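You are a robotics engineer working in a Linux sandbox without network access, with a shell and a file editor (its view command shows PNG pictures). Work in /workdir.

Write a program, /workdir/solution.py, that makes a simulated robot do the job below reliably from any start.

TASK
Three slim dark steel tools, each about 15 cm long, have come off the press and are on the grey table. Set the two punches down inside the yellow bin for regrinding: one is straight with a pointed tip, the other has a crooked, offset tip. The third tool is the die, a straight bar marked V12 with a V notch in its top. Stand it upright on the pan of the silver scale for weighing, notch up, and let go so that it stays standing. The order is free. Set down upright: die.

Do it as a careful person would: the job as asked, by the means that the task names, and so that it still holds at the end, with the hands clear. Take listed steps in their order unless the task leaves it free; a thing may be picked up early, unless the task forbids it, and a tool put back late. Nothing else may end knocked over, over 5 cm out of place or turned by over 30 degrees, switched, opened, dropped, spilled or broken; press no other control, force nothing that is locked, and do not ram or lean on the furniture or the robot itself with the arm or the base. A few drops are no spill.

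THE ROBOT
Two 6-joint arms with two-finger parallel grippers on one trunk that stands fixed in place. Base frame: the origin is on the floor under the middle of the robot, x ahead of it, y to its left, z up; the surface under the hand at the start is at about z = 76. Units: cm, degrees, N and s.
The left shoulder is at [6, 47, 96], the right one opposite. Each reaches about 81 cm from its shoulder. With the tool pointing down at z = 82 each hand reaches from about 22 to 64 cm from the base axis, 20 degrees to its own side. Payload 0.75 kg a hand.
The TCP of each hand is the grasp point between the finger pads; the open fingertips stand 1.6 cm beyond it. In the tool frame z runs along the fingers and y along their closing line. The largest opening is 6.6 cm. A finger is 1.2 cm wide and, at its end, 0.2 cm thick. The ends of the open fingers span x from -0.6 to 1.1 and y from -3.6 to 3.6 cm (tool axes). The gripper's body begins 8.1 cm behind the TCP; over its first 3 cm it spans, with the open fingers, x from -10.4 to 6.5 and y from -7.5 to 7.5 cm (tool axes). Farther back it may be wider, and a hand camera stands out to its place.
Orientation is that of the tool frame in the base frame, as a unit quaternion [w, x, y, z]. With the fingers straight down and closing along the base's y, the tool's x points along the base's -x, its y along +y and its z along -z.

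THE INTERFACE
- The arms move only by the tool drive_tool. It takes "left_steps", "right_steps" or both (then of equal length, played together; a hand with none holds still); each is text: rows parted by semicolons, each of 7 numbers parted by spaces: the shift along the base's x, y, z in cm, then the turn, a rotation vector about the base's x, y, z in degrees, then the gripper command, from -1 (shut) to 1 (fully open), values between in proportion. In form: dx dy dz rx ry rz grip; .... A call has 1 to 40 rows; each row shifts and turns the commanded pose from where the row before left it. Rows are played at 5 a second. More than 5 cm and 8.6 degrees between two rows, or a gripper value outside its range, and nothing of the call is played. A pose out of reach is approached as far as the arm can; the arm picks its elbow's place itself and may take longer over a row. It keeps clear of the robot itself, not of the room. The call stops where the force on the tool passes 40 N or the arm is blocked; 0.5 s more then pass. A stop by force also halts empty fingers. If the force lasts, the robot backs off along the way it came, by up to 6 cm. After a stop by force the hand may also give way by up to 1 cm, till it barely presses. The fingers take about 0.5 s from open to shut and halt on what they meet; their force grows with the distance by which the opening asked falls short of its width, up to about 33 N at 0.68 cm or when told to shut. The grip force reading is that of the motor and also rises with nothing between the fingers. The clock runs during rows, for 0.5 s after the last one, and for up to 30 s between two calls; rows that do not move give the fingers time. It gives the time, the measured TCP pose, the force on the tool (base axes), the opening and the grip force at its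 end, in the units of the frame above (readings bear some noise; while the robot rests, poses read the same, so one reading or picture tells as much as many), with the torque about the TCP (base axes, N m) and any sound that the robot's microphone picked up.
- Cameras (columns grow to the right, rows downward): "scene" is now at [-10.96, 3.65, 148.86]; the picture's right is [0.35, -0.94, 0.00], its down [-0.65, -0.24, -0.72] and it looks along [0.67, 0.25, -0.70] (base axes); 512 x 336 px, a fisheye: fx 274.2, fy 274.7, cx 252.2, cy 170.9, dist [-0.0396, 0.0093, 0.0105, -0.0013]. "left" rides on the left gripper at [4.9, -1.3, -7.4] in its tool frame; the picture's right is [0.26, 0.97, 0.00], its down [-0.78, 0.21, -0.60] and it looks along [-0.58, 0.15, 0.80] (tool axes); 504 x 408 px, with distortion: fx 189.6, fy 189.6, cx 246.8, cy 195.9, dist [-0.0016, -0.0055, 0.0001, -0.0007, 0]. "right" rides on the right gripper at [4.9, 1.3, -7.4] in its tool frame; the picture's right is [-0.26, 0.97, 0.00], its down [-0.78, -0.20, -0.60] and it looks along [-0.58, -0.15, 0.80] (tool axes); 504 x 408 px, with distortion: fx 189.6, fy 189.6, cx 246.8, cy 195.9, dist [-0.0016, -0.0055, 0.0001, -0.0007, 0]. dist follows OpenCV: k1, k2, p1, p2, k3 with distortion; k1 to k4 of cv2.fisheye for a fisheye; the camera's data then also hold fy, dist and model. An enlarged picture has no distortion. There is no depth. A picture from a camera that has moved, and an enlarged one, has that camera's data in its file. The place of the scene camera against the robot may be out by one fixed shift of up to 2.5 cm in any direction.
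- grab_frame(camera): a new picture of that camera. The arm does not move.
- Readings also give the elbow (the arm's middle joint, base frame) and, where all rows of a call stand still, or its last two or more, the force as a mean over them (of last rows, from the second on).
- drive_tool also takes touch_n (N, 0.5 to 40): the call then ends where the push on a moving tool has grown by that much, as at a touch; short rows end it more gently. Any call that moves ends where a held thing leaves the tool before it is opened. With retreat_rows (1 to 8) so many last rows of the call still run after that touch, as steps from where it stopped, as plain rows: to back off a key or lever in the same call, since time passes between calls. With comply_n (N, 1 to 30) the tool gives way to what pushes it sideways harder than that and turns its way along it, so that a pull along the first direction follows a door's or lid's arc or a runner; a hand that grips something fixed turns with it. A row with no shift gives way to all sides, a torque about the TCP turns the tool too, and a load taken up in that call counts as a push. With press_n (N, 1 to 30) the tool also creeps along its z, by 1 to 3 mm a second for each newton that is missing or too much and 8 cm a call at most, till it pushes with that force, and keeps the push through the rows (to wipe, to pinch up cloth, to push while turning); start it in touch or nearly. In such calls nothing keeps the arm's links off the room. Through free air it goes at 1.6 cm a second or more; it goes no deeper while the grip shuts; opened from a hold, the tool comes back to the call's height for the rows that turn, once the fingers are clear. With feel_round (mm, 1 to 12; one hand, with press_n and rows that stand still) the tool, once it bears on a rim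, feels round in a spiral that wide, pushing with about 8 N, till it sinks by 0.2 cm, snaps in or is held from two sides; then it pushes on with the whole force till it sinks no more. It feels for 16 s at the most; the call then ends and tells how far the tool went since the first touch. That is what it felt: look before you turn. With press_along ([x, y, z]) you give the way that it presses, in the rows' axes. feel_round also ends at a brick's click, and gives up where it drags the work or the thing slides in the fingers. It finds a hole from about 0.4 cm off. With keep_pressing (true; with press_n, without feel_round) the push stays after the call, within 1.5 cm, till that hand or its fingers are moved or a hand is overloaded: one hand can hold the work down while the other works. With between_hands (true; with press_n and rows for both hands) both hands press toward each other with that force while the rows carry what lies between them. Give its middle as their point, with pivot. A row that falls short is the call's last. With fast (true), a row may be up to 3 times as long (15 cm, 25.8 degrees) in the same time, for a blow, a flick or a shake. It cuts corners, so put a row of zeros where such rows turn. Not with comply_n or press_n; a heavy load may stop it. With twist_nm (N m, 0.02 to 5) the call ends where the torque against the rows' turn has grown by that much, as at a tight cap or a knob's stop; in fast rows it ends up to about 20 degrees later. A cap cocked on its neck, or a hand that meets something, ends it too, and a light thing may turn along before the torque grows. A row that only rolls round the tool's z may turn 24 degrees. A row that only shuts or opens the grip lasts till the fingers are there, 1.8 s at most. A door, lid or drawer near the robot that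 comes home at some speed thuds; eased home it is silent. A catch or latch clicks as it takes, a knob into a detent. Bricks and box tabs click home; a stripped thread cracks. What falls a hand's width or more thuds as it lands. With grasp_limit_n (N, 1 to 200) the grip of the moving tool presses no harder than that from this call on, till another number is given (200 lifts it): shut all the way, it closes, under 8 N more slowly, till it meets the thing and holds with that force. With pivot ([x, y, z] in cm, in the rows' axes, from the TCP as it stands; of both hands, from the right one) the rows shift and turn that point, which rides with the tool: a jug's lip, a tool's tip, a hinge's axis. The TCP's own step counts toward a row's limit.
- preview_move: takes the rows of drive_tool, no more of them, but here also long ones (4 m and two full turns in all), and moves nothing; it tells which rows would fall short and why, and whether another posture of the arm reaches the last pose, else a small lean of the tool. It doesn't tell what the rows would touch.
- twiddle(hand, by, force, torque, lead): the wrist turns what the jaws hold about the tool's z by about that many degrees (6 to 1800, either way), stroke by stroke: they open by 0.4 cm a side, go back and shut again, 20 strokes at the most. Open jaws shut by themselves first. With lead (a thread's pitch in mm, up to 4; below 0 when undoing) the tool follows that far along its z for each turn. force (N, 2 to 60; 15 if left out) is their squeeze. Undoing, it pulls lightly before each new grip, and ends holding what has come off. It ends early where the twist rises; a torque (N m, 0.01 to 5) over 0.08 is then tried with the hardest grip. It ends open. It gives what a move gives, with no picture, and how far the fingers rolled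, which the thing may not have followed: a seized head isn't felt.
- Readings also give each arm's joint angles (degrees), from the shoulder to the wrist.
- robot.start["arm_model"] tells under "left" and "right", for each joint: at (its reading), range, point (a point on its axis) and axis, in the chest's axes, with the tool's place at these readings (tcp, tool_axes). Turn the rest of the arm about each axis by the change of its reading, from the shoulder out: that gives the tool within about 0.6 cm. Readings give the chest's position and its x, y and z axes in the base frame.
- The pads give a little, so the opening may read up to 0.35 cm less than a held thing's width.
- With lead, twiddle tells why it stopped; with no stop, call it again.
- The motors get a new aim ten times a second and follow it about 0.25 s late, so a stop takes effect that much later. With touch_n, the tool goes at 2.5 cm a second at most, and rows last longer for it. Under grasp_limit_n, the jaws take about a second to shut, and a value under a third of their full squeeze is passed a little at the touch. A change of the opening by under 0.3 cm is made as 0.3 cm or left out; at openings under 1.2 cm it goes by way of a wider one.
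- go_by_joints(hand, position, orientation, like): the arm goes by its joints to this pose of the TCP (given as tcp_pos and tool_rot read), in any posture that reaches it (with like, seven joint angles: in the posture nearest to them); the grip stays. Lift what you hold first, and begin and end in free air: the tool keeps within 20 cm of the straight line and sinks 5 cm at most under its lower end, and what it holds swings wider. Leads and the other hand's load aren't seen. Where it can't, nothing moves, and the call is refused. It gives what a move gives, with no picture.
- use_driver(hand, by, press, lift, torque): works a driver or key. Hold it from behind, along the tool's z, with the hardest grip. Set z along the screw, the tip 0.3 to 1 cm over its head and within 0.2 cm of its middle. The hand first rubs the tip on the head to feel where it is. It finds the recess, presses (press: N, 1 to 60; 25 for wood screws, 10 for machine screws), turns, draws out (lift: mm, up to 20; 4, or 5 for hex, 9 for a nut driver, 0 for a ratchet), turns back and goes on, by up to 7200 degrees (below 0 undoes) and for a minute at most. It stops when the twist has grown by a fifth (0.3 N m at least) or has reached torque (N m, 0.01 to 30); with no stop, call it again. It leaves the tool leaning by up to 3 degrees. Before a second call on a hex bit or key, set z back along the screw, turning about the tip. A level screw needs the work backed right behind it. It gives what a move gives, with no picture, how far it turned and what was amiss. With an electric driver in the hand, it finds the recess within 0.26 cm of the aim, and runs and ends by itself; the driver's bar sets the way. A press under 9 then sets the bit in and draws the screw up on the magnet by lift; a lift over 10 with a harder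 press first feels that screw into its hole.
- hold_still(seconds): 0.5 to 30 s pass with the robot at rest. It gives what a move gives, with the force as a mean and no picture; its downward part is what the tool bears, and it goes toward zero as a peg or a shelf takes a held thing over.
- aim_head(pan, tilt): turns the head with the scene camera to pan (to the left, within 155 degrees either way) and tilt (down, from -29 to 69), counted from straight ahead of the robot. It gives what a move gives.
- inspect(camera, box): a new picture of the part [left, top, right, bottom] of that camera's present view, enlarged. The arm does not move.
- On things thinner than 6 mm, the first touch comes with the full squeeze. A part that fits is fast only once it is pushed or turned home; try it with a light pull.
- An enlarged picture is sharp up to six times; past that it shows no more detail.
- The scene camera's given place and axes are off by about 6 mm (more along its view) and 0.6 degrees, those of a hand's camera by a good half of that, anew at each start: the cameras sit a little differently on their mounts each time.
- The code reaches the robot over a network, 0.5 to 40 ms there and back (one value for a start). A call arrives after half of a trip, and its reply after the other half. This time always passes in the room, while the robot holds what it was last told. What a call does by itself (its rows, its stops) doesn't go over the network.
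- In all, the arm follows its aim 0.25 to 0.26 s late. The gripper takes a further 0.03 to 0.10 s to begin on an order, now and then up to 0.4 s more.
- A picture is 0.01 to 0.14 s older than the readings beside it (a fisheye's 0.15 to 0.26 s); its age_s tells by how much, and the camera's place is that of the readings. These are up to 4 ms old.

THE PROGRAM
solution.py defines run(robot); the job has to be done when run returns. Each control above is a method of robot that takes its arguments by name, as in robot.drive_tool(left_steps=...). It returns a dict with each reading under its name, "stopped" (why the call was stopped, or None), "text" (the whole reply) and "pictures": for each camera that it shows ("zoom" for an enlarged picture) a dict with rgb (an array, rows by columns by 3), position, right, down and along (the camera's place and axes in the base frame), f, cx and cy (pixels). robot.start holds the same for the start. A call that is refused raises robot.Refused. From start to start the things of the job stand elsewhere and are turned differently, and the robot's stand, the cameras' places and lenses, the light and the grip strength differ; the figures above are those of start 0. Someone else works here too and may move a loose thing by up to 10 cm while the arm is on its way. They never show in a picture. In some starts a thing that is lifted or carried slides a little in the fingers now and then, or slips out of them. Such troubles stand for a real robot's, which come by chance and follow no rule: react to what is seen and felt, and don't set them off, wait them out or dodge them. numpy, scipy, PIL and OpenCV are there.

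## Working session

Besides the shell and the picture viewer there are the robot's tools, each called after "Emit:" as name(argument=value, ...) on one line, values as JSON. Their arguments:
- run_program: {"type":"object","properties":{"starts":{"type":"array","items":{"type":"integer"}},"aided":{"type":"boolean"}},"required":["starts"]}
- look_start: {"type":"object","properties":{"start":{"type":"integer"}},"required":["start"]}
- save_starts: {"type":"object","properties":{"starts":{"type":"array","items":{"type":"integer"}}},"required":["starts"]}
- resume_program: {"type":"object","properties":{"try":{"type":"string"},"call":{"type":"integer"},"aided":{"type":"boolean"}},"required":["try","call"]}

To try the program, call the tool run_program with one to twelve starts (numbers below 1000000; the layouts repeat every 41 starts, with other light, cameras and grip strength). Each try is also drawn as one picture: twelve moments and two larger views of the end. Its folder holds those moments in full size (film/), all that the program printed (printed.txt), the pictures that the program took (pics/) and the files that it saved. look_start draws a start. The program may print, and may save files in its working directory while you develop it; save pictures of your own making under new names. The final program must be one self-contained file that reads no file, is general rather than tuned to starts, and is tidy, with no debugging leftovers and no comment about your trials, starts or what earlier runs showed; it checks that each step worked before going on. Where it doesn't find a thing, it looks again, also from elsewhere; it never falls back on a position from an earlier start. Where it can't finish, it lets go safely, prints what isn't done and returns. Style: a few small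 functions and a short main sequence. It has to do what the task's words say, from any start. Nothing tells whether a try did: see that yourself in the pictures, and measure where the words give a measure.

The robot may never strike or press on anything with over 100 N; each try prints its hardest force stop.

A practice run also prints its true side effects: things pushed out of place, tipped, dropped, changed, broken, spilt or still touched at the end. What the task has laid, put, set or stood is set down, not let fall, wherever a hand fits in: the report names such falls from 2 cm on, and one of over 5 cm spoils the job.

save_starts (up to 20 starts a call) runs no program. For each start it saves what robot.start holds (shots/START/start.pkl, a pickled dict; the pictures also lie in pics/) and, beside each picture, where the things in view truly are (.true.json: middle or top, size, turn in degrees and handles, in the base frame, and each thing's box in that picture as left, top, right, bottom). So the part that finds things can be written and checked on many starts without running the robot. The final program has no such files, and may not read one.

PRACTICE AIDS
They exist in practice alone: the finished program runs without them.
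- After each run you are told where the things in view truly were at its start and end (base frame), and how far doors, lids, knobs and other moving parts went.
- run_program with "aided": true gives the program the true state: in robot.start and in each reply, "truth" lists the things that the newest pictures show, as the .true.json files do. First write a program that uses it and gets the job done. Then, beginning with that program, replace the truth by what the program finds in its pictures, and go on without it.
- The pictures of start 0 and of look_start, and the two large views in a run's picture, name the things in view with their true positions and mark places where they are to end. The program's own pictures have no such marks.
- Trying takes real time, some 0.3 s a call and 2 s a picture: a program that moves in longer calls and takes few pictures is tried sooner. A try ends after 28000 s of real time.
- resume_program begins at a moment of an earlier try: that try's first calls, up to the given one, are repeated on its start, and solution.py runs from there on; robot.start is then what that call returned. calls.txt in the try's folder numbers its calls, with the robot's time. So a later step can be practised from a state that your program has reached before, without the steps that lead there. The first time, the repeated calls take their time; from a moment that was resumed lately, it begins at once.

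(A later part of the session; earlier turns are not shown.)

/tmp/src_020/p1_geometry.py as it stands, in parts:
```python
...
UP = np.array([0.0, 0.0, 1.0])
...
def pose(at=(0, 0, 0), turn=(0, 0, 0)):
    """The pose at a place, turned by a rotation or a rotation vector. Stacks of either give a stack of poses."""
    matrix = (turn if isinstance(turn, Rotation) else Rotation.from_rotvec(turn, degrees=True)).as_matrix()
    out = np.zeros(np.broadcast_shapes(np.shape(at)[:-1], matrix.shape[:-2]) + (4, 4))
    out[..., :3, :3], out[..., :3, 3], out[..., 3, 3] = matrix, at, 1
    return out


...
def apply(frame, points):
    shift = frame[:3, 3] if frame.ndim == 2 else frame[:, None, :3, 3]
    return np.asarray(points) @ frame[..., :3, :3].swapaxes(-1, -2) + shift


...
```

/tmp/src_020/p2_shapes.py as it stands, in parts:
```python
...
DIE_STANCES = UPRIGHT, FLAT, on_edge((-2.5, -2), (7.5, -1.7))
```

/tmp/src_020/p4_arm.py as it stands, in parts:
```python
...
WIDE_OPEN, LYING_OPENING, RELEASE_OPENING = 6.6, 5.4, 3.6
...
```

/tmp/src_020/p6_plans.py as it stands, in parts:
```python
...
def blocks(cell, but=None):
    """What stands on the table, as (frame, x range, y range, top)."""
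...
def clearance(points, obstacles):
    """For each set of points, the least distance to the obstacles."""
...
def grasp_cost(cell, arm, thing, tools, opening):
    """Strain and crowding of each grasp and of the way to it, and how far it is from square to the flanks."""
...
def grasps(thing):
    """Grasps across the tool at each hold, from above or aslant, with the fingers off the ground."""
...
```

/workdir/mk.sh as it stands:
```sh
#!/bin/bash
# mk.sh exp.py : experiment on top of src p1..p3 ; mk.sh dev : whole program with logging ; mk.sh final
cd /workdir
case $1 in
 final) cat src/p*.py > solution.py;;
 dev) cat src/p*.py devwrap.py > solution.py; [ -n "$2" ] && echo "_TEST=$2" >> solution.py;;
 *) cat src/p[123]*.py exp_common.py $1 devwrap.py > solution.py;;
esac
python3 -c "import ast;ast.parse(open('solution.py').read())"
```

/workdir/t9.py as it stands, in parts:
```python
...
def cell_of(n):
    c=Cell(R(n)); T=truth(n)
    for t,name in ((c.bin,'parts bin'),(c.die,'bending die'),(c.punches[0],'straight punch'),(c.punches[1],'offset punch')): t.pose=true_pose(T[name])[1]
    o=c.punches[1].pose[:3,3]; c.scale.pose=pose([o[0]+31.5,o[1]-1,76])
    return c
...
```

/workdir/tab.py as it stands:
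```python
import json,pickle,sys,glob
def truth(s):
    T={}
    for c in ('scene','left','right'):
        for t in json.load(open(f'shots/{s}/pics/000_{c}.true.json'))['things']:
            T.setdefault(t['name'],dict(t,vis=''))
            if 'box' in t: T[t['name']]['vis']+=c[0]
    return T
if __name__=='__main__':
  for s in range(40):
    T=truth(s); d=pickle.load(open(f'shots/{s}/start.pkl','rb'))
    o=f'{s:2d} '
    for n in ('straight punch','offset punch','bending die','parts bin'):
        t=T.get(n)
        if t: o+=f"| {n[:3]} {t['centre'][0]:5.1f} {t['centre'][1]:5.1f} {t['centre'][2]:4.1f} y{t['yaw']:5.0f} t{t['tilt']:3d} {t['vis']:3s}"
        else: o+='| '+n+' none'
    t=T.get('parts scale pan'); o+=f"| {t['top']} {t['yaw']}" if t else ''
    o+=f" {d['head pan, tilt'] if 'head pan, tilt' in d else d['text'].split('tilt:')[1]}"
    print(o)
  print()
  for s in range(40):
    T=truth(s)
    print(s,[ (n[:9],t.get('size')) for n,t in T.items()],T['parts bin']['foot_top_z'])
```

```bash
cd /workdir && export OMP_NUM_THREADS=1 OPENBLAS_NUM_THREADS=1 && sed -n 1,30p t9.py | cut -c1-200; for d in runs/01[5-7]_* runs/02[02]_*; do awk -v d=${d#runs/} '/search_for True.* die at/{ if(n++==0){a=$0} else if(f){print d, a, "->", $0; f=0} } /die left the fingers/{if(!g){f=1;g=1}}' $d/dbg.txt; done | sed 's/\[ *[0-9]* *[0-9.]*\] search_for True [0-9.]* die at//g; s/| TRUE[^>]*->/->/; s/| TRUE.*//; s/ax \[[^]]*\]//g; s/low [0-9.]*//g; s/  */ /g' | cut -c1-150
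```

```text
from dev import *
from tab import truth
import sys
class R:
    def __init__(s,n): s.start=pickle.load(open(f'shots/{n}/start.pkl','rb'))
    def aim_head(s,**k): pass
    def grab_frame(s,**k): return s.start
def cell_of(n):
    c=Cell(R(n)); T=truth(n)
    for t,name in ((c.bin,'parts bin'),(c.die,'bending die'),(c.punches[0],'straight punch'),(c.punches[1],'offset punch')): t.pose=true_pose(T[name])[1]
    o=c.punches[1].pose[:3,3]; c.scale.pose=pose([o[0]+31.5,o[1]-1,76])
    return c
if __name__=='__main__':
  for n in map(int,sys.argv[1:]):
    c=cell_of(n); t0=time.time()
    s=f'{n:2d} '
    c.die.pose=pose(c.scale.pose[:3,3]+(0,0,1.8))@UPRIGHT
    p=c.punches[1]
    for arm in c.arms:
        G=lying_grasps(p,(20,28,35)); gc=grasp_cost(c,arm,p,G,5.4); res=[]
        for i in np.argsort(gc)[:3 if arm.sign>0 else 6]:
            held=inverse(G[i])@p.pose; cost,tool,touch=plan_laying(c,arm,p,held); res.append((cost+gc[i],i,tool,touch,touch@held))
        cost,i,tool,touch,laid=min(res,key=lambda r:r[0])
        s+=f' | g{i:2d} {gc[i]:4.1f} c{cost:4.1f} z {tool[2,3]-76:4.1f} d{norm(arm.wrist(tool)):.1f} '+' '.join('%4.0f'%v for v in arm.polar(tool)[3:])
    print(s,flush=True)
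015_start23 [ 39.3 -18.6 83.5] az -76 lean 0.0 -> [ 40.2 -29.1 77.8] az -84 lean 90.0 
015_start24 [ 28.5 -28.4 83.5] az -15 lean 0.0 -> [ 30.4 -32.6 83.5] az 154 lean 0.0 
015_start25 [ 42.5 -14. 83.5] az -90 lean 0.0 -> [ 45.7 -18.2 83.5] az -106 lean 0.0 
017_start22 [ 29.1 -21.9 83.5] az -121 lean 0.0 -> [ 29.1 -23. 83.5] az 57 lean 0.0 
017_start32 [ 35.6 -22. 83.5] az -16 lean 0.0 -> [ 36.1 -22.3 83.5] az -25 lean 0.0 
017_start33 [ 44.2 -20.2 83.5] az 160 lean 0.0 -> [ 44. -21.4 83.5] az 159 lean 0.0 
017_start34 [ 46.7 -13.9 83.5] az -53 lean 0.0 -> [ 46.4 -13.9 83.5] az 125 lean 0.0 
017_start35 [ 25.4 -21.7 83.5] az 147 lean 0.0 -> [ 33. -28.9 77.9] az -52 lean 88.3 
017_start36 [ 39.4 -28.8 83.5] az -5 lean 0.0 -> [ 30.6 -28.1 77.9] az 176 lean 88.3 
017_start37 [ 39.4 -11.8 83.5] az -126 lean 0.0 -> [34.9 -6.4 76.7] az 149 lean 90.0 
017_start38 [ 38.1 -22.4 83.5] az -26 lean 0.0 -> [ 37.7 -23.5 83.5] az -28 lean 0.0 
020_start48 [ 37.4 -16.4 83.5] az -132 lean 0.0 -> [ 39.7 -20.2 83.5] az -134 lean 0.0 
020_start51 [ 43.2 -16.2 83.5] az 15 lean 0.0 -> [ 45.7 -33.5 76.7] az -100 lean 90.0 
020_start56 [ 47.2 -18.1 83.5] az -108 lean 0.0 -> [ 47.3 -18.2 83.5] az -110 lean 0.0 
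020_start59 [37.4 -5.7 83.5] az 173 lean 0.0 -> [ 45. -12.1 83.5] az -13 lean 0.0 
020_start62 [ 49. -21.6 83.5] az 179 lean 0.0 -> [ 51.8 -23.8 83.5] az 159 lean 0.0 
020_start68 [ 44.6 -25.4 83.5] az -170 lean 0.0 -> [ 50.4 -25.2 83.5] az 10 lean 0.0 
020_start73 [ 36.9 -21.9 83.5] az 164 lean 0.0 -> [ 31.8 -21.5 77.9] az 143 lean 88.3 
020_start75 [ 46.4 -12.5 83.5] az 126 lean 0.0 -> [ 41.2 -23.3 76.7] az -159 lean 90.0 
022_start10 [ 42.1 -16.1 83.5] az -166 lean 0.0 -> [ 44.9 -33.1 76.8] az -91 lean 90.0 
022_start34 [ 46.8 -13.8 83.5] az 128 lean 0.0 -> [ 42.5 -23.3 76.7] az -165 lean 90.0 
022_start51 [ 43.3 -16.2 83.5] az -166 lean 0.0 -> [ 38.2 -24. 77.9] az -177 lean 88.3 
022_start75 [ 46.5 -12.5 83.5] az 126 lean 0.0 -> [ 41.3 -25.6 76.7] az -140 lean 90.0 
```

```bash
cd /workdir && export OMP_NUM_THREADS=1 OPENBLAS_NUM_THREADS=1 && ./mk.sh final && head -12 dev.py | cut -c1-160 && cat > t30.py <<'E'
from t9 import *
r=np.random.default_rng(0); N=0; bad=[]; rolled=0
while N<150:
    n=int(r.integers(40)); c=cell_of(n); die=c.die
    foot=die.pose[:3,3]*(1,1,0)+np.r_[r.normal(1,3),r.normal(-1,3),76]; a=r.uniform(0,360)
    P=pose(foot,a*UP)@pose([7.5+r.uniform(0,3),0,0])@DIE_STANCES[1+int(r.random()<.4)]
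    die.pose=P
    pts=apply(P,np.c_[np.linspace(-7.5,7.5,12),np.zeros((12,2))])
    obs=blocks(c,die)[:6]+[(pose(c.scale.pose[:3,3]),(-11,11),(-8.5,8.5),78),(pose(c.scale.pose[:3,3]),(-11.5,12),(-50,-16.5),85)]
    if clearance(pts[None],obs)[0]<1.7 or pts[:,0].min()<20: continue
    N+=1
    die.holds=np.array([(5,0,0.)]); T=grasps(die); k=grasp_cost(c,c.right,die,T,WIDE_OPEN)
    if k.min()>2:
        out=[]
        for h in (2.5,0,-4):
            die.holds=np.array([(h,0,0.)]); T=grasps(die); out.append([grasp_cost(c,arm,die,T,LYING_OPENING).min() for arm in c.arms])
        print(n,np.round(P[:3,3]),round(a),'top %.1f'%k.min(),np.round(out,1).tolist())
E
python3 t30.py | sort -k7 | cut -c1-150 | head -50
```

```text
import glob,pickle,json,time
for _f in sorted(glob.glob('/workdir/src/p*.py')): exec(compile(open(_f).read(),_f,'exec'))
from mont import mont
np.set_printoptions(precision=2,suppress=True,linewidth=170)
def load(run): return pickle.load(open(glob.glob(f'/workdir/runs/{run}/log.pkl' if '_' in str(run) else f'/workdir/runs/{run}*/log.pkl')[0],'rb'))
def read_pose(o,h):
    q=o[h+'_tool_rot']; return pose(o[h+'_tcp_pos'],Rotation.from_quat([*q[1:],q[0]]))
def undist(p):
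    if p.get('dist') is None: return p
    K=np.array([[p['f'],0,p['cx']],[0,p['fy'],p['cy']],[0,0,1]])
    return dict(p,rgb=cv2.undistort(p['rgb'],K,np.array(p['dist'],float)))
def show(view,things,gain=1.6,s=1):
18 [46.  1. 78.] 43 top 82.4 [[35.2, 93.3], [78.2, 93.0], [104.1, 93.0]]
38 [ 43. -29.  78.] 311 top 13.0 [[324.9, -0.0], [242.6, -0.0], [136.3, -0.0]]
34 [ 49. -24.  77.] 272 top 13.3 [[304.2, 0.0], [234.1, 0.0], [142.7, -0.0]]
6 [ 46. -31.  77.] 300 top 13.7 [[482.1, 0.0], [376.6, 0.0], [234.9, 0.0]]
17 [ 54. -10.  78.] 95 top 2.2 [[117.9, 0.3], [108.6, -0.0], [100.0, -0.0]]
0 [ 47. -34.  77.] 293 top 2.2 [[629.3, 0.0], [507.7, -0.0], [340.4, -0.0]]
14 [ 45. -23.  77.] 257 top 2.3 [[238.6, 2.2], [188.7, 0.1], [123.7, -0.0]]
32 [ 42. -29.  77.] 296 top 2.6 [[359.5, -0.0], [269.0, -0.0], [151.4, -0.0]]
6 [ 45. -34.  77.] 260 top 3.9 [[645.8, 5.7], [543.6, 2.2], [409.7, -0.0]]
4 [ 36. -10.  77.] 142 top 8.0 [[22.8, -0.0], [7.7, -0.0], [6.9, -0.0]]
3 [ 43. -35.  78.] 307 top 90.4 [[586.3, 0.0], [471.7, -0.0], [314.7, -0.0]]
23 [ 47. -25.  77.] 327 top 93.0 [[294.0, 0.0], [219.7, -0.0], [128.8, -0.0]]
13 [ 46. -26.  77.] 272 top 93.0 [[318.2, 6.5], [238.8, -0.0], [142.1, -0.0]]
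13 [ 46. -27.  77.] 273 top 93.0 [[333.8, 8.6], [250.8, -0.0], [150.7, -0.0]]
23 [ 47. -25.  78.] 351 top 93.0 [[393.9, 5.5], [338.0, -0.0], [267.5, -0.0]]
11 [ 47. -29.  77.] 271 top 93.0 [[430.1, -0.0], [343.0, -0.0], [225.7, -0.0]]
2 [ 45. -29.  77.] 295 top 93.0 [[484.7, 92.4], [298.4, -0.0], [174.2, -0.0]]
11 [ 46. -31.  77.] 276 top 93.0 [[496.4, 8.2], [385.4, -0.0], [252.3, -0.0]]
36 [ 48. -31.  77.] 332 top 93.0 [[558.5, -0.0], [466.0, -0.0], [338.0, -0.0]]
2 [ 50. -27.  77.] 349 top 93.0 [[615.4, 93.0], [550.5, 93.0], [367.4, 0.0]]
15 [ 47. -33.  78.] 289 top 93.0 [[658.3, 93.0], [544.3, 93.0], [300.7, 7.0]]
31 [ 53. -26.  78.] 1 top 93.0 [[689.8, 67.8], [638.9, 67.5], [481.3, 7.7]]
31 [ 56. -28.  78.] 351 top 93.0 [[816.9, 93.0], [737.3, 93.0], [624.7, 93.0]]
31 [ 48. -35.  77.] 262 top 93.0 [[826.8, 93.0], [723.0, 93.0], [576.5, 93.0]]
27 [ 54. -31.  78.] 346 top 93.0 [[861.5, 93.0], [689.7, 13.6], [549.9, 1.9]]
16 [ 44. -35.  78.] 9 top 93.0 [[974.3, 0.9], [948.8, 0.9], [917.6, 0.1]]
9 [ 62. -28.  78.] 12 top 93.5 [[1151.6, 93.0], [1100.7, 93.0], [1030.7, 93.0]]
```

```bash
cd /workdir && sed -n '/^def stand_on_pan/,/^def die_on_pan/p' src/p7_job.py && cp -r src /tmp/src_023 && ./mk.sh dev
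```

```text
def stand_on_pan(cell, arm):
    """Lowers the die step by step, righting it by sight, and lets go once it stands plumb on its foot."""
    die, helper = arm.load, cell.other(arm)
    swing_plumb(cell, arm)
    carry_to_pan(cell, arm, helper)
    for step in range(12):
        if cell.look_at_load(arm, helper) < 0.7 * SEEN:
            raise Trouble('the die is not seen in the fingers')
        gap, lean = die.corners[:, 2].min() - cell.pan[2], np.degrees(np.arccos(min(die.pose[2, 0], 1)))
        down, righting = gap < 0.3 + 0.1 * excess(step, 4), unit(np.cross(die.pose[:3, 0], UP)) * lean
        if lean > 12 or abs(die.middle - cell.pan)[:2].max() > 5.5:
            swing_plumb(cell, arm)
            carry_to_pan(cell, arm, helper)
        elif down and lean < SAFE_LEAN:
            arm.follow([stepped(arm.pose, -max(gap + 0.1, 0) * UP)], 0.2)
            return let_go(arm, WIDE_OPEN, arm.pose @ pose([0, 0, -11]))
        elif gap < 0.3:
            foot = apply(die.pose, [-7.5, 0, 0])
            arm.follow([stepped(pose(foot, righting) @ pose(-foot) @ arm.pose, -0.1 * UP)], 0.2)
        else:
            # Turning about the wrist spares shoulder and elbow, whose friction swallows any small step back.
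            wrist = arm.wrist(arm.pose) + arm.shoulder
            turn = pose(wrist, righting) @ pose(-wrist)
            wanted = gap - min(3, gap / 2 + 0.6) if lean < SAFE_LEAN or step > 2 else max(gap - 3, min(gap, 1.2))
            sink = apply(turn, die.corners)[:, 2].min() - cell.pan[2] - wanted
            arm.follow([stepped(turn @ arm.pose, -0.4 * sink * UP), stepped(turn @ arm.pose, -sink * UP)], 0.3)
    raise Trouble('the die does not come plumb')


def die_on_pan(cell, die):
```

Emit:
run_program(starts=[82,83,84,85,86,87,88,89,90,91,92,93])

```text
start 82: the program ran to its end; ended at 286 s after 204 calls; force stops 0; side effects: none; picture: runs/023_start82/film.png
truly, at the start (base frame, cm): straight punch middle [41.0, 31.0, 76.7], turned -90.0 degrees; parts bin middle [37.7, 6.4, 82.2], turned -114.0 degrees; offset punch middle [36.5, -14.0, 76.7], turned -171.0 degrees; bending die middle [46.1, -24.6, 83.5], turned 140.0 degrees; parts scale pan top [69.8, -15.0, 77.8], turned -90.0 degrees; bend key middle [59.5, -35.0, 84.3], slid to -0.0 (shut 0.0, open 0.5); parts scale tare button middle [59.4, -20.5, 77.9], slid to -0.0 (shut 0.0, open 0.2)
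truly, at the end (base frame, cm): straight punch middle [38.4, 5.7, 77.1], turned 43.0 degrees; parts bin middle [37.7, 6.4, 82.2], turned -114.0 degrees; offset punch middle [37.1, 9.7, 78.2], turned 95.0 degrees; bending die middle [67.0, -19.6, 85.3], turned -149.0 degrees; parts scale pan top [69.8, -15.0, 77.8], turned -90.0 degrees; bend key middle [59.5, -35.0, 84.3], slid to -0.0 (shut 0.0, open 0.5); microfibre cloth middle [40.7, -49.2, 76.3], its own corners [[29.8, -37.9, 76.3], [29.3, -59.4, 76.4], [50.9, -60.0, 76.3], [51.4, -38.6, 76.4]], 100% lying open; belt run key middle [59.5, -42.0, 84.3], slid to -0.0 (shut 0.0, open 0.5); belt stop key middle [59.5, -49.0, 84.3], slid to -0.0 (shut 0.0, open 0.5)
truly, parts that move: bend key slides from 0 (shut) to 5 (open) mm: -0 at the start, -0 to -0 on the way, -0 at the end; parts scale tare button slides from 0 (shut) to 2 (open) mm: -0 at the start, -0 to -0 on the way, -0 at the end; belt run key slides from 0 (shut) to 5 (open) mm: -0 at the start, -0 to -0 on the way, -0 at the end; control switch turns from -45 (shut) to 45 (open) degrees: 45 at the start, 45 to 45 on the way, 45 at the end; belt stop key slides from 0 (shut) to 5 (open) mm: -0 at the start, -0 to -0 on the way, -0 at the end; angle dial turns from -50 (shut) to 50 (open) degrees: -50 at the start, -50 to -50 on the way, -50 at the end; counter reset key slides from 0 (shut) to 5 (open) mm: -0 at the start, -0 to -0 on the way, -0 at the end; regrip switch turns from -45 (shut) to 45 (open) degrees: -45 at the start, -45 to -45 on the way, -45 at the end

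start 83: the program ran to its end; ended at 286 s after 210 calls; force stops 0; side effects: none; picture: runs/023_start83/film.png
truly, at the start (base frame, cm): straight punch middle [36.0, 31.0, 76.7], turned -90.0 degrees; parts bin middle [43.4, 9.7, 82.2], turned 2.0 degrees; offset punch middle [31.5, -14.0, 76.7], turned -171.0 degrees; bending die middle [37.8, -25.3, 83.5], turned 141.0 degrees; parts scale pan top [64.8, -15.0, 77.8], turned -90.0 degrees; bend key middle [54.5, -35.0, 84.3], slid to -0.0 (shut 0.0, open 0.5); parts scale tare button middle [54.4, -20.5, 77.9], slid to -0.0 (shut 0.0, open 0.2); belt run key middle [54.5, -42.0, 84.3], slid to -0.0 (shut 0.0, open 0.5); control switch middle [63.2, -35.0, 84.7], turned to 45.0 degrees (shut -45.0, open 45.0); parts scale middle [63.0, -15.0, 76.9], turned -90.0 degrees
truly, at the end (base frame, cm): straight punch middle [43.6, 10.9, 77.1], turned 157.0 degrees; parts bin middle [43.4, 9.7, 82.2], turned 2.0 degrees; offset punch middle [46.9, 9.4, 77.1], turned 4.0 degrees; bending die middle [67.4, -16.8, 85.3], turned -149.0 degrees; parts scale pan top [64.8, -15.0, 77.8], turned -90.0 degrees; bend key middle [54.5, -35.0, 84.3], slid to -0.0 (shut 0.0, open 0.5); belt run key middle [54.5, -42.0, 84.3], slid to -0.0 (shut 0.0, open 0.5); microfibre cloth middle [35.7, -49.2, 76.3], its own corners [[24.8, -37.9, 76.3], [24.3, -59.4, 76.4], [45.9, -60.0, 76.3], [46.5, -38.6, 76.4]], 100% lying open; belt stop key middle [54.5, -49.0, 84.3], slid to -0.0 (shut 0.0, open 0.5); control switch middle [63.2, -35.0, 84.7], turned to 45.0 degrees (shut -45.0, open 45.0); angle bracket middle [56.8, 42.0, 78.7], turned -87.0 degrees; gauge slider middle [70.7, 14.7, 92.0], slid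 to 0.0 (shut 0.0, open 9.8); angle dial middle [63.2, -43.5, 84.7], turned to -50.0 degrees (shut -50.0, open 50.0)
truly, parts that move: bend key slides from 0 (shut) to 5 (open) mm: -0 at the start, -0 to -0 on the way, -0 at the end; parts scale tare button slides from 0 (shut) to 2 (open) mm: -0 at the start, -0 to -0 on the way, -0 at the end; belt run key slides from 0 (shut) to 5 (open) mm: -0 at the start, -0 to -0 on the way, -0 at the end; control switch turns from -45 (shut) to 45 (open) degrees: 45 at the start, 45 to 45 on the way, 45 at the end; belt stop key slides from 0 (shut) to 5 (open) mm: -0 at the start, -0 to -0 on the way, -0 at the end; angle dial turns from -50 (shut) to 50 (open) degrees: -50 at the start, -50 to -50 on the way, -50 at the end; gauge slider slides from 0 (shut) to 98 (open) mm: 0 at the start, 0 to 0 on the way, 0 at the end; counter reset key slides from 0 (shut) to 5 (open) mm: -0 at the start, -0 to -0 on the way, -0 at the end

start 84: the program ran to its end; ended at 266 s after 204 calls; force stops 0; side effects: none; picture: runs/023_start84/film.png
truly, at the start (base frame, cm): straight punch middle [36.0, 31.0, 76.7], turned -90.0 degrees; parts bin middle [32.6, 8.6, 82.2], turned -106.0 degrees; offset punch middle [31.5, -14.0, 76.7], turned -171.0 degrees; bending die middle [39.7, -20.4, 83.5], turned -133.0 degrees; parts scale pan top [64.8, -15.0, 77.8], turned -90.0 degrees; parts scale tare button middle [54.4, -20.5, 77.9], slid to -0.0 (shut 0.0, open 0.2); bend key middle [54.5, -35.0, 84.3], slid to -0.0 (shut 0.0, open 0.5)
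truly, at the end (base frame, cm): straight punch middle [33.4, 8.8, 77.1], turned 57.0 degrees; parts bin middle [32.6, 8.6, 82.2], turned -106.0 degrees; offset punch middle [30.7, 5.3, 77.1], turned -133.0 degrees; bending die middle [66.9, -16.9, 85.3], turned 100.0 degrees; parts scale pan top [64.8, -15.0, 77.8], turned -90.0 degrees; bend key middle [54.5, -35.0, 84.3], slid to -0.0 (shut 0.0, open 0.5); belt run key middle [54.5, -42.0, 84.3], slid to -0.0 (shut 0.0, open 0.5); parts scale tare button middle [54.4, -20.5, 77.9], slid to -0.0 (shut 0.0, open 0.2); microfibre cloth middle [35.7, -49.2, 76.3], its own corners [[24.8, -37.9, 76.3], [24.3, -59.4, 76.4], [45.9, -60.0, 76.3], [46.5, -38.6, 76.4]], 100% lying open; belt stop key middle [54.5, -49.0, 84.3], slid to -0.0 (shut 0.0, open 0.5); control switch middle [63.2, -35.0, 84.7], turned to 45.0 degrees (shut -45.0, open 45.0); angle dial middle [63.2, -43.5, 84.7], turned to -50.0 degrees (shut -50.0, open 50.0); gauge slider middle [70.7, 14.7, 92.0], slid to 0.0 (shut 0.0, open 9.8); angle bracket middle [56.8, 42.0, 78.7], turned -87.0 degrees; counter reset key middle [54.5, -56.0, 84.3], slid to -0.0 (shut 0.0, open 0.5)
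truly, parts that move: parts scale tare button slides from 0 (shut) to 2 (open) mm: -0 at the start, -0 to -0 on the way, -0 at the end; bend key slides from 0 (shut) to 5 (open) mm: -0 at the start, -0 to -0 on the way, -0 at the end; control switch turns from -45 (shut) to 45 (open) degrees: 45 at the start, 45 to 45 on the way, 45 at the end; angle dial turns from -50 (shut) to 50 (open) degrees: -50 at the start, -50 to -50 on the way, -50 at the end; gauge slider slides from 0 (shut) to 98 (open) mm: 0 at the start, 0 to 0 on the way, 0 at the end; belt stop key slides from 0 (shut) to 5 (open) mm: -0 at the start, -0 to -0 on the way, -0 at the end; belt run key slides from 0 (shut) to 5 (open) mm: -0 at the start, -0 to -0 on the way, -0 at the end; regrip switch turns from -45 (shut) to 45 (open) degrees: -45 at the start, -45 to -45 on the way, -45 at the end
the die has been moved

start 85: the program ran to its end; ended at 275 s after 201 calls; force stops 0; side effects: none; picture: runs/023_start85/film.png
truly, at the start (base frame, cm): straight punch middle [36.0, 31.0, 76.7], turned -90.0 degrees; parts bin middle [35.3, 8.6, 82.2], turned -96.0 degrees; offset punch middle [31.5, -14.0, 76.7], turned -171.0 degrees; bending die middle [39.3, -24.3, 83.5], turned 11.0 degrees; parts scale pan top [64.8, -15.0, 77.8], turned -90.0 degrees; parts scale tare button middle [54.4, -20.5, 77.9], slid to -0.0 (shut 0.0, open 0.2); bend key middle [54.5, -35.0, 84.3], slid to -0.0 (shut 0.0, open 0.5)
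truly, at the end (base frame, cm): straight punch middle [36.8, 8.1, 77.1], turned 41.0 degrees; parts bin middle [35.2, 8.6, 82.2], turned -96.0 degrees; offset punch middle [31.8, 12.0, 77.1], turned 81.0 degrees; bending die middle [67.0, -17.4, 85.3], turned 100.0 degrees; parts scale pan top [64.8, -15.0, 77.8], turned -90.0 degrees; bend key middle [54.5, -35.0, 84.3], slid to -0.0 (shut 0.0, open 0.5); belt run key middle [54.5, -42.0, 84.3], slid to -0.0 (shut 0.0, open 0.5); microfibre cloth middle [35.7, -49.2, 76.3], its own corners [[24.8, -37.9, 76.3], [24.3, -59.4, 76.4], [45.9, -60.0, 76.3], [46.5, -38.6, 76.4]], 100% lying open; belt stop key middle [54.5, -49.0, 84.3], slid to -0.0 (shut 0.0, open 0.5); control switch middle [63.2, -35.0, 84.7], turned to 45.0 degrees (shut -45.0, open 45.0); angle dial middle [63.2, -43.5, 84.7], turned to -50.0 degrees (shut -50.0, open 50.0); angle bracket middle [56.8, 42.0, 78.7], turned -87.0 degrees; gauge slider middle [70.7, 14.7, 92.0], slid to 0.0 (shut 0.0, open 9.8); counter reset key middle [54.5, -56.0, 84.3], slid to -0.0 (shut 0.0, open 0.5); sanding block middle [65.0, 30.5, 77.5], turned -2.0 degrees
truly, parts that move: parts scale tare button slides from 0 (shut) to 2 (open) mm: -0 at the start, -0 to -0 on the way, -0 at the end; bend key slides from 0 (shut) to 5 (open) mm: -0 at the start, -0 to -0 on the way, -0 at the end; belt stop key slides from 0 (shut) to 5 (open) mm: -0 at the start, -0 to -0 on the way, -0 at the end; control switch turns from -45 (shut) to 45 (open) degrees: 45 at the start, 45 to 45 on the way, 45 at the end; angle dial turns from -50 (shut) to 50 (open) degrees: -50 at the start, -50 to -50 on the way, -50 at the end; gauge slider slides from 0 (shut) to 98 (open)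 mm: 0 at the start, 0 to 0 on the way, 0 at the end; counter reset key slides from 0 (shut) to 5 (open) mm: -0 at the start, -0 to -0 on the way, -0 at the end; belt run key slides from 0 (shut) to 5 (open) mm: -0 at the start, -0 to -0 on the way, -0 at the end

start 86: the program ran to its end; ended at 286 s after 209 calls; force stops 0; side effects: none; picture: runs/023_start86/film.png
truly, at the start (base frame, cm): straight punch middle [36.0, 31.0, 76.7], turned -90.0 degrees; parts bin middle [34.2, 9.9, 82.2], turned 3.0 degrees; offset punch middle [31.5, -14.0, 76.7], turned -171.0 degrees; bending die middle [42.7, -15.5, 83.5], turned 123.0 degrees; parts scale pan top [64.8, -15.0, 77.8], turned -90.0 degrees; parts scale tare button middle [54.4, -20.5, 77.9], slid to -0.0 (shut 0.0, open 0.2); bend key middle [54.5, -35.0, 84.3], slid to -0.0 (shut 0.0, open 0.5); control switch middle [63.2, -35.0, 84.7], turned to 45.0 degrees (shut -45.0, open 45.0); parts scale middle [63.0, -15.0, 76.9], turned -90.0 degrees
truly, at the end (base frame, cm): straight punch middle [33.7, 10.4, 77.1], turned 142.0 degrees; parts bin middle [34.2, 9.9, 82.2], turned 3.0 degrees; offset punch middle [36.2, 6.9, 77.1], turned -34.0 degrees; bending die middle [65.6, -14.2, 85.3], turned 13.0 degrees; parts scale pan top [64.8, -15.0, 77.8], turned -90.0 degrees; bend key middle [54.5, -35.0, 84.3], slid to -0.0 (shut 0.0, open 0.5); belt run key middle [54.5, -42.0, 84.3], slid to -0.0 (shut 0.0, open 0.5); microfibre cloth middle [35.7, -49.2, 76.3], its own corners [[24.8, -37.9, 76.3], [24.3, -59.4, 76.4], [45.9, -60.0, 76.3], [46.5, -38.6, 76.4]], 100% lying open; belt stop key middle [54.5, -49.0, 84.3], slid to -0.0 (shut 0.0, open 0.5); control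 switch middle [63.2, -35.0, 84.7], turned to 45.0 degrees (shut -45.0, open 45.0); angle bracket middle [56.8, 42.0, 78.7], turned -87.0 degrees; gauge slider middle [70.7, 14.7, 92.0], slid to 0.0 (shut 0.0, open 9.8); angle dial middle [63.2, -43.5, 84.7], turned to -50.0 degrees (shut -50.0, open 50.0)
truly, parts that move: parts scale tare button slides from 0 (shut) to 2 (open) mm: -0 at the start, -0 to -0 on the way, -0 at the end; bend key slides from 0 (shut) to 5 (open) mm: -0 at the start, -0 to -0 on the way, -0 at the end; control switch turns from -45 (shut) to 45 (open) degrees: 45 at the start, 45 to 45 on the way, 45 at the end; belt stop key slides from 0 (shut) to 5 (open) mm: -0 at the start, -0 to -0 on the way, -0 at the end; angle dial turns from -50 (shut) to 50 (open) degrees: -50 at the start, -50 to -50 on the way, -50 at the end; gauge slider slides from 0 (shut) to 98 (open) mm: 0 at the start, 0 to 0 on the way, 0 at the end; belt run key slides from 0 (shut) to 5 (open) mm: -0 at the start, -0 to -0 on the way, -0 at the end; regrip switch turns from -45 (shut) to 45 (open) degrees: -45 at the start, -45 to -45 on the way, -45 at the end

start 87: the program ran to its end; ended at 270 s after 205 calls; force stops 0; side effects: none; picture: runs/023_start87/film.png
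truly, at the start (base frame, cm): straight punch middle [36.0, 31.0, 76.7], turned -90.0 degrees; parts bin middle [35.1, 7.2, 82.2], turned -2.0 degrees; offset punch middle [31.5, -14.0, 76.7], turned -171.0 degrees; bending die middle [40.0, -13.6, 83.5], turned -28.0 degrees; parts scale pan top [64.8, -15.0, 77.8], turned -90.0 degrees; parts scale tare button middle [54.4, -20.5, 77.9], slid to -0.0 (shut 0.0, open 0.2); bend key middle [54.5, -35.0, 84.3], slid to -0.0 (shut 0.0, open 0.5)
truly, at the end (base frame, cm): straight punch middle [35.1, 8.2, 77.1], turned 152.0 degrees; parts bin middle [35.1, 7.2, 82.2], turned -2.0 degrees; offset punch middle [37.9, 4.4, 77.1], turned -14.0 degrees; bending die middle [65.3, -17.1, 85.3], turned 40.0 degrees; parts scale pan top [64.8, -15.0, 77.8], turned -90.0 degrees; bend key middle [54.5, -35.0, 84.3], slid to -0.0 (shut 0.0, open 0.5); belt run key middle [54.5, -42.0, 84.3], slid to -0.0 (shut 0.0, open 0.5); parts scale tare button middle [54.4, -20.5, 77.9], slid to -0.0 (shut 0.0, open 0.2); microfibre cloth middle [35.7, -49.2, 76.3], its own corners [[24.8, -37.9, 76.3], [24.3, -59.4, 76.4], [45.9, -60.0, 76.3], [46.4, -38.6, 76.4]], 100% lying open; belt stop key middle [54.5, -49.0, 84.3], slid to -0.0 (shut 0.0, open 0.5); control switch middle [63.2, -35.0, 84.7], turned to 45.0 degrees (shut -45.0, open 45.0); angle bracket middle [56.8, 42.0, 78.7], turned -87.0 degrees; angle dial middle [63.2, -43.5, 84.7], turned to -50.0 degrees (shut -50.0, open 50.0); gauge slider middle [70.7, 14.6, 92.0], slid to 0.0 (shut 0.0, open 9.8); counter reset key middle [54.5, -56.0, 84.3], slid to -0.0 (shut 0.0, open 0.5)
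truly, parts that move: parts scale tare button slides from 0 (shut) to 2 (open) mm: -0 at the start, -0 to -0 on the way, -0 at the end; bend key slides from 0 (shut) to 5 (open) mm: -0 at the start, -0 to -0 on the way, -0 at the end; control switch turns from -45 (shut) to 45 (open) degrees: 45 at the start, 45 to 45 on the way, 45 at the end; angle dial turns from -50 (shut) to 50 (open) degrees: -50 at the start, -50 to -50 on the way, -50 at the end; counter reset key slides from 0 (shut) to 5 (open) mm: -0 at the start, -0 to -0 on the way, -0 at the end; gauge slider slides from 0 (shut) to 98 (open) mm: 0 at the start, 0 to 0 on the way, 0 at the end; belt stop key slides from 0 (shut) to 5 (open) mm: -0 at the start, -0 to -0 on the way, -0 at the end; belt run key slides from 0 (shut) to 5 (open) mm: -0 at the start, -0 to -0 on the way, -0 at the end

start 88: the program ran to its end; ended at 384 s after 270 calls; force stops 0; side effects: none; picture: runs/023_start88/film.png
truly, at the start (base frame, cm): straight punch middle [36.0, 26.0, 76.7], turned -90.0 degrees; parts bin middle [33.7, 1.3, 82.2], turned 104.0 degrees; offset punch middle [31.5, -19.0, 76.7], turned -171.0 degrees; bending die middle [44.4, -23.7, 83.5], turned -20.0 degrees; parts scale pan top [64.8, -20.0, 77.8], turned -90.0 degrees; parts scale tare button middle [54.4, -25.5, 77.9], slid to -0.0 (shut 0.0, open 0.2); bend key middle [54.5, -40.0, 84.3], slid to -0.0 (shut 0.0, open 0.5); parts scale middle [63.0, -20.0, 76.9], turned -90.0 degrees; belt run key middle [54.5, -47.0, 84.3], slid to -0.0 (shut 0.0, open 0.5); control switch middle [63.2, -40.0, 84.7], turned to 45.0 degrees (shut -45.0, open 45.0)
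truly, at the end (base frame, cm): straight punch middle [31.1, 0.5, 77.1], turned 131.0 degrees; parts bin middle [33.7, 1.3, 82.2], turned 104.0 degrees; offset punch middle [33.9, 0.9, 78.5], turned -42.0 degrees; bending die middle [62.0, -17.2, 85.3], turned -86.0 degrees; parts scale pan top [64.8, -20.0, 77.8], turned -90.0 degrees; bend key middle [54.5, -40.0, 84.3], slid to -0.0 (shut 0.0, open 0.5); belt run key middle [54.5, -47.0, 84.3], slid to -0.0 (shut 0.0, open 0.5); microfibre cloth middle [35.7, -54.2, 76.3], its own corners [[24.8, -42.9, 76.3], [24.3, -64.4, 76.4], [45.9, -65.0, 76.3], [46.5, -43.6, 76.4]], 100% lying open; control switch middle [63.2, -40.0, 84.7], turned to 45.0 degrees (shut -45.0, open 45.0); angle bracket middle [56.8, 37.0, 78.7], turned -87.0 degrees; belt stop key middle [54.5, -54.0, 84.3], slid to -0.0 (shut 0.0, open 0.5); parts scale middle [63.0, -20.0, 76.9], turned -90.0 degrees; angle dial middle [63.2, -48.5, 84.7], turned to -50.0 degrees (shut -50.0, open 50.0)
truly, parts that move: parts scale tare button slides from 0 (shut) to 2 (open) mm: -0 at the start, -0 to -0 on the way, -0 at the end; bend key slides from 0 (shut) to 5 (open) mm: -0 at the start, -0 to -0 on the way, -0 at the end; belt run key slides from 0 (shut) to 5 (open) mm: -0 at the start, -0 to -0 on the way, -0 at the end; control switch turns from -45 (shut) to 45 (open) degrees: 45 at the start, 45 to 45 on the way, 45 at the end; angle dial turns from -50 (shut) to 50 (open) degrees: -50 at the start, -50 to -50 on the way, -50 at the end; belt stop key slides from 0 (shut) to 5 (open) mm: -0 at the start, -0 to -0 on the way, -0 at the end; regrip switch turns from -45 (shut) to 45 (open) degrees: -45 at the start, -45 to -45 on the way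, -45 at the end; back gauge switch turns from -45 (shut) to 45 (open) degrees: -45 at the start, -45 to -45 on the way, -45 at the end
the straight punch has been moved
the right hand does not get down
the right hand does not get down
the right hand does not get down

start 89: the program ran to its end; ended at 313 s after 208 calls; force stops 0; side effects: none; picture: runs/023_start89/film.png
truly, at the start (base frame, cm): straight punch middle [36.0, 31.0, 76.7], turned -90.0 degrees; parts bin middle [35.5, 6.9, 82.2], turned 111.0 degrees; offset punch middle [31.5, -14.0, 76.7], turned -171.0 degrees; bending die middle [36.6, -15.9, 83.5], turned 143.0 degrees; parts scale pan top [64.8, -15.0, 77.8], turned -90.0 degrees; parts scale tare button middle [54.4, -20.5, 77.9], slid to -0.0 (shut 0.0, open 0.2); bend key middle [54.5, -35.0, 84.3], slid to -0.0 (shut 0.0, open 0.5); belt run key middle [54.5, -42.0, 84.3], slid to -0.0 (shut 0.0, open 0.5); parts scale middle [63.0, -15.0, 76.9], turned -90.0 degrees; control switch middle [63.2, -35.0, 84.7], turned to 45.0 degrees (shut -45.0, open 45.0)
truly, at the end (base frame, cm): straight punch middle [36.8, 6.6, 77.1], turned -9.0 degrees; parts bin middle [35.5, 6.9, 82.2], turned 111.0 degrees; offset punch middle [31.4, 10.2, 77.1], turned -47.0 degrees; bending die middle [65.5, -16.3, 85.3], turned -143.0 degrees; parts scale pan top [64.8, -15.0, 77.8], turned -90.0 degrees; bend key middle [54.5, -35.0, 84.3], slid to -0.0 (shut 0.0, open 0.5); belt run key middle [54.5, -42.0, 84.3], slid to -0.0 (shut 0.0, open 0.5); microfibre cloth middle [35.7, -49.2, 76.3], its own corners [[24.8, -37.9, 76.3], [24.3, -59.4, 76.4], [45.9, -60.0, 76.3], [46.5, -38.6, 76.4]], 100% lying open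; belt stop key middle [54.5, -49.0, 84.3], slid to -0.0 (shut 0.0, open 0.5); control switch middle [63.2, -35.0, 84.7], turned to 45.0 degrees (shut -45.0, open 45.0); angle bracket middle [56.8, 42.0, 78.7], turned -87.0 degrees; gauge slider middle [70.7, 14.7, 92.0], slid to 0.0 (shut 0.0, open 9.8); angle dial middle [63.2, -43.5, 84.7], turned to -50.0 degrees (shut -50.0, open 50.0)
truly, parts that move: parts scale tare button slides from 0 (shut) to 2 (open) mm: -0 at the start, -0 to -0 on the way, -0 at the end; bend key slides from 0 (shut) to 5 (open) mm: -0 at the start, -0 to -0 on the way, -0 at the end; belt run key slides from 0 (shut) to 5 (open) mm: -0 at the start, -0 to -0 on the way, -0 at the end; control switch turns from -45 (shut) to 45 (open) degrees: 45 at the start, 45 to 45 on the way, 45 at the end; belt stop key slides from 0 (shut) to 5 (open) mm: -0 at the start, -0 to -0 on the way, -0 at the end; angle dial turns from -50 (shut) to 50 (open) degrees: -50 at the start, -50 to -50 on the way, -50 at the end; gauge slider slides from 0 (shut) to 98 (open) mm: 0 at the start, 0 to 0 on the way, 0 at the end; regrip switch turns from -45 (shut) to 45 (open) degrees: -45 at the start, -45 to -45 on the way, -45 at the end

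start 90: the program ran to its end; ended at 291 s after 205 calls; force stops 0; side effects: none; picture: runs/023_start90/film.png
truly, at the start (base frame, cm): straight punch middle [36.0, 36.0, 76.7], turned -90.0 degrees; parts bin middle [32.3, 13.2, 82.2], turned -13.0 degrees; offset punch middle [31.5, -9.0, 76.7], turned -171.0 degrees; bending die middle [35.5, -22.5, 83.5], turned -100.0 degrees; parts scale pan top [64.8, -10.0, 77.8], turned -90.0 degrees; parts scale tare button middle [54.4, -15.5, 77.9], slid to -0.0 (shut 0.0, open 0.2)
truly, at the end (base frame, cm): straight punch middle [31.7, 15.2, 77.1], turned -135.0 degrees; parts bin middle [32.3, 13.2, 82.2], turned -13.0 degrees; offset punch middle [34.9, 10.7, 77.1], turned 46.0 degrees; bending die middle [62.1, -9.7, 85.3], turned 130.0 degrees; parts scale pan top [64.8, -10.0, 77.8], turned -90.0 degrees; belt run key middle [54.5, -37.0, 84.3], slid to -0.0 (shut 0.0, open 0.5); microfibre cloth middle [35.7, -44.2, 76.3], its own corners [[24.8, -32.9, 76.3], [24.3, -54.4, 76.4], [45.9, -55.0, 76.3], [46.4, -33.6, 76.4]], 100% lying open; belt stop key middle [54.5, -44.0, 84.3], slid to -0.0 (shut 0.0, open 0.5); parts scale tare button middle [54.4, -15.5, 77.9], slid to -0.0 (shut 0.0, open 0.2); control switch middle [63.2, -30.0, 84.7], turned to 45.0 degrees (shut -45.0, open 45.0); angle dial middle [63.2, -38.5, 84.7], turned to -50.0 degrees (shut -50.0, open 50.0); counter reset key middle [54.5, -51.0, 84.3], slid to -0.0 (shut 0.0, open 0.5); gauge slider middle [70.7, 19.6, 92.0], slid to 0.0 (shut 0.0, open 9.8)
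truly, parts that move: parts scale tare button slides from 0 (shut) to 2 (open) mm: -0 at the start, -0 to -0 on the way, -0 at the end; control switch turns from -45 (shut) to 45 (open) degrees: 45 at the start, 45 to 45 on the way, 45 at the end; angle dial turns from -50 (shut) to 50 (open) degrees: -50 at the start, -50 to -50 on the way, -50 at the end; gauge slider slides from 0 (shut) to 98 (open) mm: 0 at the start, 0 to 0 on the way, 0 at the end; bend key slides from 0 (shut) to 5 (open) mm: -0 at the start, -0 to -0 on the way, -0 at the end; belt run key slides from 0 (shut) to 5 (open) mm: -0 at the start, -0 to -0 on the way, -0 at the end; belt stop key slides from 0 (shut) to 5 (open) mm: -0 at the start, -0 to -0 on the way, -0 at the end; counter reset key slides from 0 (shut) to 5 (open) mm: -0 at the start, -0 to -0 on the way, -0 at the end

start 91: the program ran to its end; ended at 318 s after 231 calls; force stops 0; side effects: none; picture: runs/023_start91/film.png
truly, at the start (base frame, cm): straight punch middle [36.0, 31.0, 76.7], turned -90.0 degrees; parts bin middle [34.8, 5.2, 82.2], turned -96.0 degrees; offset punch middle [31.5, -14.0, 76.7], turned -171.0 degrees; bending die middle [45.6, -28.6, 83.5], turned -21.0 degrees; parts scale pan top [64.8, -15.0, 77.8], turned -90.0 degrees; bend key middle [54.5, -35.0, 84.3], slid to -0.0 (shut 0.0, open 0.5); parts scale tare button middle [54.4, -20.5, 77.9], slid to -0.0 (shut 0.0, open 0.2); control switch middle [63.2, -35.0, 84.7], turned to 45.0 degrees (shut -45.0, open 45.0); parts scale middle [63.0, -15.0, 76.9], turned -90.0 degrees; microfibre cloth middle [35.7, -49.2, 76.3], its own corners [[24.8, -37.9, 76.3], [24.3, -59.4, 76.4], [45.9, -60.0, 76.3],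 [46.5, -38.6, 76.4]], 100% lying open
truly, at the end (base frame, cm): straight punch middle [33.6, 4.1, 77.1], turned -178.0 degrees; parts bin middle [34.8, 5.2, 82.2], turned -96.0 degrees; offset punch middle [32.8, 7.4, 78.2], turned 86.0 degrees; bending die middle [66.4, -16.3, 85.3], turned 41.0 degrees; parts scale pan top [64.8, -15.0, 77.8], turned -90.0 degrees; bend key middle [54.5, -35.0, 84.3], slid to -0.0 (shut 0.0, open 0.5); belt run key middle [54.5, -42.0, 84.3], slid to -0.0 (shut 0.0, open 0.5); microfibre cloth middle [35.7, -49.2, 76.3], its own corners [[24.8, -37.9, 76.3], [24.3, -59.4, 76.4], [45.9, -60.0, 76.3], [46.5, -38.6, 76.4]], 100% lying open; belt stop key middle [54.5, -49.0, 84.3], slid to -0.0 (shut 0.0, open 0.5); control switch middle [63.2, -35.0, 84.7], turned to 45.0 degrees (shut -45.0, open 45.0); angle bracket middle [56.8, 42.0, 78.7], turned -87.0 degrees; angle dial middle [63.2, -43.5, 84.7], turned to -50.0 degrees (shut -50.0, open 50.0); gauge slider middle [70.7, 14.7, 92.0], slid to 0.0 (shut 0.0, open 9.8)
truly, parts that move: bend key slides from 0 (shut) to 5 (open) mm: -0 at the start, -0 to -0 on the way, -0 at the end; parts scale tare button slides from 0 (shut) to 2 (open) mm: -0 at the start, -0 to -0 on the way, -0 at the end; control switch turns from -45 (shut) to 45 (open) degrees: 45 at the start, 45 to 45 on the way, 45 at the end; belt stop key slides from 0 (shut) to 5 (open) mm: -0 at the start, -0 to -0 on the way, -0 at the end; angle dial turns from -50 (shut) to 50 (open) degrees: -50 at the start, -50 to -50 on the way, -50 at the end; gauge slider slides from 0 (shut) to 98 (open) mm: 0 at the start, 0 to 0 on the way, 0 at the end; counter reset key slides from 0 (shut) to 5 (open)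 mm: -0 at the start, -0 to -0 on the way, -0 at the end; belt run key slides from 0 (shut) to 5 (open) mm: -0 at the start, -0 to -0 on the way, -0 at the end
the straight punch has been moved
the left hand does not get down

start 92: the program ran to its end; ended at 307 s after 234 calls; force stops 0; side effects: none; picture: runs/023_start92/film.png
truly, at the start (base frame, cm): straight punch middle [36.0, 31.0, 76.7], turned -90.0 degrees; parts bin middle [34.5, 13.1, 82.2], turned -88.0 degrees; offset punch middle [31.5, -14.0, 76.7], turned -171.0 degrees; bending die middle [42.3, -16.0, 83.5], turned 105.0 degrees; parts scale pan top [64.8, -15.0, 77.8], turned -90.0 degrees; bend key middle [54.5, -35.0, 84.3], slid to -0.0 (shut 0.0, open 0.5)
truly, at the end (base frame, cm): straight punch middle [35.3, 12.1, 77.1], turned 52.0 degrees; parts bin middle [34.5, 13.1, 82.2], turned -88.0 degrees; offset punch middle [36.8, 12.3, 78.6], turned -139.0 degrees; bending die middle [65.6, -15.7, 85.3], turned 130.0 degrees; parts scale pan top [64.8, -15.0, 77.8], turned -90.0 degrees; bend key middle [54.5, -35.0, 84.3], slid to -0.0 (shut 0.0, open 0.5); belt run key middle [54.5, -42.0, 84.3], slid to -0.0 (shut 0.0, open 0.5); parts scale tare button middle [54.4, -20.5, 77.9], slid to -0.0 (shut 0.0, open 0.2); microfibre cloth middle [35.7, -49.2, 76.3], its own corners [[24.8, -37.9, 76.3], [24.3, -59.4, 76.4], [45.9, -60.0, 76.3], [46.4, -38.6, 76.4]], 100% lying open; belt stop key middle [54.5, -49.0, 84.3], slid to -0.0 (shut 0.0, open 0.5); control switch middle [63.2, -35.0, 84.7], turned to 45.0 degrees (shut -45.0, open 45.0); angle dial middle [63.2, -43.5, 84.7], turned to -50.0 degrees (shut -50.0, open 50.0); angle bracket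 middle [56.8, 42.0, 78.7], turned -87.0 degrees; gauge slider middle [70.7, 14.6, 92.0], slid to 0.0 (shut 0.0, open 9.8)
truly, parts that move: bend key slides from 0 (shut) to 5 (open) mm: -0 at the start, -0 to -0 on the way, -0 at the end; control switch turns from -45 (shut) to 45 (open) degrees: 45 at the start, 45 to 45 on the way, 45 at the end; angle dial turns from -50 (shut) to 50 (open) degrees: -50 at the start, -50 to -50 on the way, -50 at the end; counter reset key slides from 0 (shut) to 5 (open) mm: -0 at the start, -0 to -0 on the way, -0 at the end; gauge slider slides from 0 (shut) to 98 (open) mm: 0 at the start, 0 to 0 on the way, 0 at the end; parts scale tare button slides from 0 (shut) to 2 (open) mm: -0 at the start, -0 to -0 on the way, -0 at the end; belt stop key slides from 0 (shut) to 5 (open) mm: -0 at the start, -0 to -0 on the way, -0 at the end; belt run key slides from 0 (shut) to 5 (open) mm: -0 at the start, -0 to -0 on the way, -0 at the end
the die left the fingers

start 93: the program ran to its end; ended at 270 s after 203 calls; force stops 0; side effects: none; picture: runs/023_start93/film.png
truly, at the start (base frame, cm): straight punch middle [36.0, 26.0, 76.7], turned -90.0 degrees; parts bin middle [36.0, 5.9, 82.2], turned 101.0 degrees; offset punch middle [31.5, -19.0, 76.7], turned -171.0 degrees; bending die middle [44.3, -20.0, 83.5], turned -164.0 degrees; parts scale pan top [64.8, -20.0, 77.8], turned -90.0 degrees; parts scale tare button middle [54.4, -25.5, 77.9], slid to -0.0 (shut 0.0, open 0.2); bend key middle [54.5, -40.0, 84.3], slid to -0.0 (shut 0.0, open 0.5); parts scale middle [63.0, -20.0, 76.9], turned -90.0 degrees; belt run key middle [54.5, -47.0, 84.3], slid to -0.0 (shut 0.0, open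 0.5)
truly, at the end (base frame, cm): straight punch middle [38.0, 5.8, 77.1], turned -3.0 degrees; parts bin middle [36.0, 5.9, 82.2], turned 101.0 degrees; offset punch middle [36.7, 5.3, 78.6], turned 147.0 degrees; bending die middle [64.9, -17.7, 85.3], turned 129.0 degrees; parts scale pan top [64.8, -20.0, 77.8], turned -90.0 degrees; bend key middle [54.5, -40.0, 84.3], slid to -0.0 (shut 0.0, open 0.5); belt run key middle [54.5, -47.0, 84.3], slid to -0.0 (shut 0.0, open 0.5); angle bracket middle [56.8, 37.0, 78.7], turned -87.0 degrees; microfibre cloth middle [35.7, -54.2, 76.3], its own corners [[24.8, -42.9, 76.3], [24.3, -64.4, 76.4], [45.9, -65.0, 76.3], [46.5, -43.6, 76.4]], 100% lying open; control switch middle [63.2, -40.0, 84.7], turned to 45.0 degrees (shut -45.0, open 45.0); belt stop key middle [54.5, -54.0, 84.3], slid to -0.0 (shut 0.0, open 0.5); parts scale middle [63.0, -20.0, 76.9], turned -90.0 degrees; sanding block middle [65.0, 25.5, 77.5], turned -2.0 degrees; gauge slider middle [70.7, 9.7, 92.0], slid to 0.0 (shut 0.0, open 9.8)
truly, parts that move: parts scale tare button slides from 0 (shut) to 2 (open) mm: -0 at the start, -0 to -0 on the way, -0 at the end; bend key slides from 0 (shut) to 5 (open) mm: -0 at the start, -0 to -0 on the way, -0 at the end; belt run key slides from 0 (shut) to 5 (open) mm: -0 at the start, -0 to -0 on the way, -0 at the end; control switch turns from -45 (shut) to 45 (open) degrees: 45 at the start, 45 to 45 on the way, 45 at the end; belt stop key slides from 0 (shut) to 5 (open) mm: -0 at the start, -0 to -0 on the way, -0 at the end; angle dial turns from -50 (shut) to 50 (open) degrees: -50 at the start, -50 to -50 on the way, -50 at the end; regrip switch turns from -45 (shut) to 45 (open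) degrees: -45 at the start, -45 to -45 on the way, -45 at the end; back gauge switch turns from -45 (shut) to 45 (open) degrees: -45 at the start, -45 to -45 on the way, -45 at the end
```

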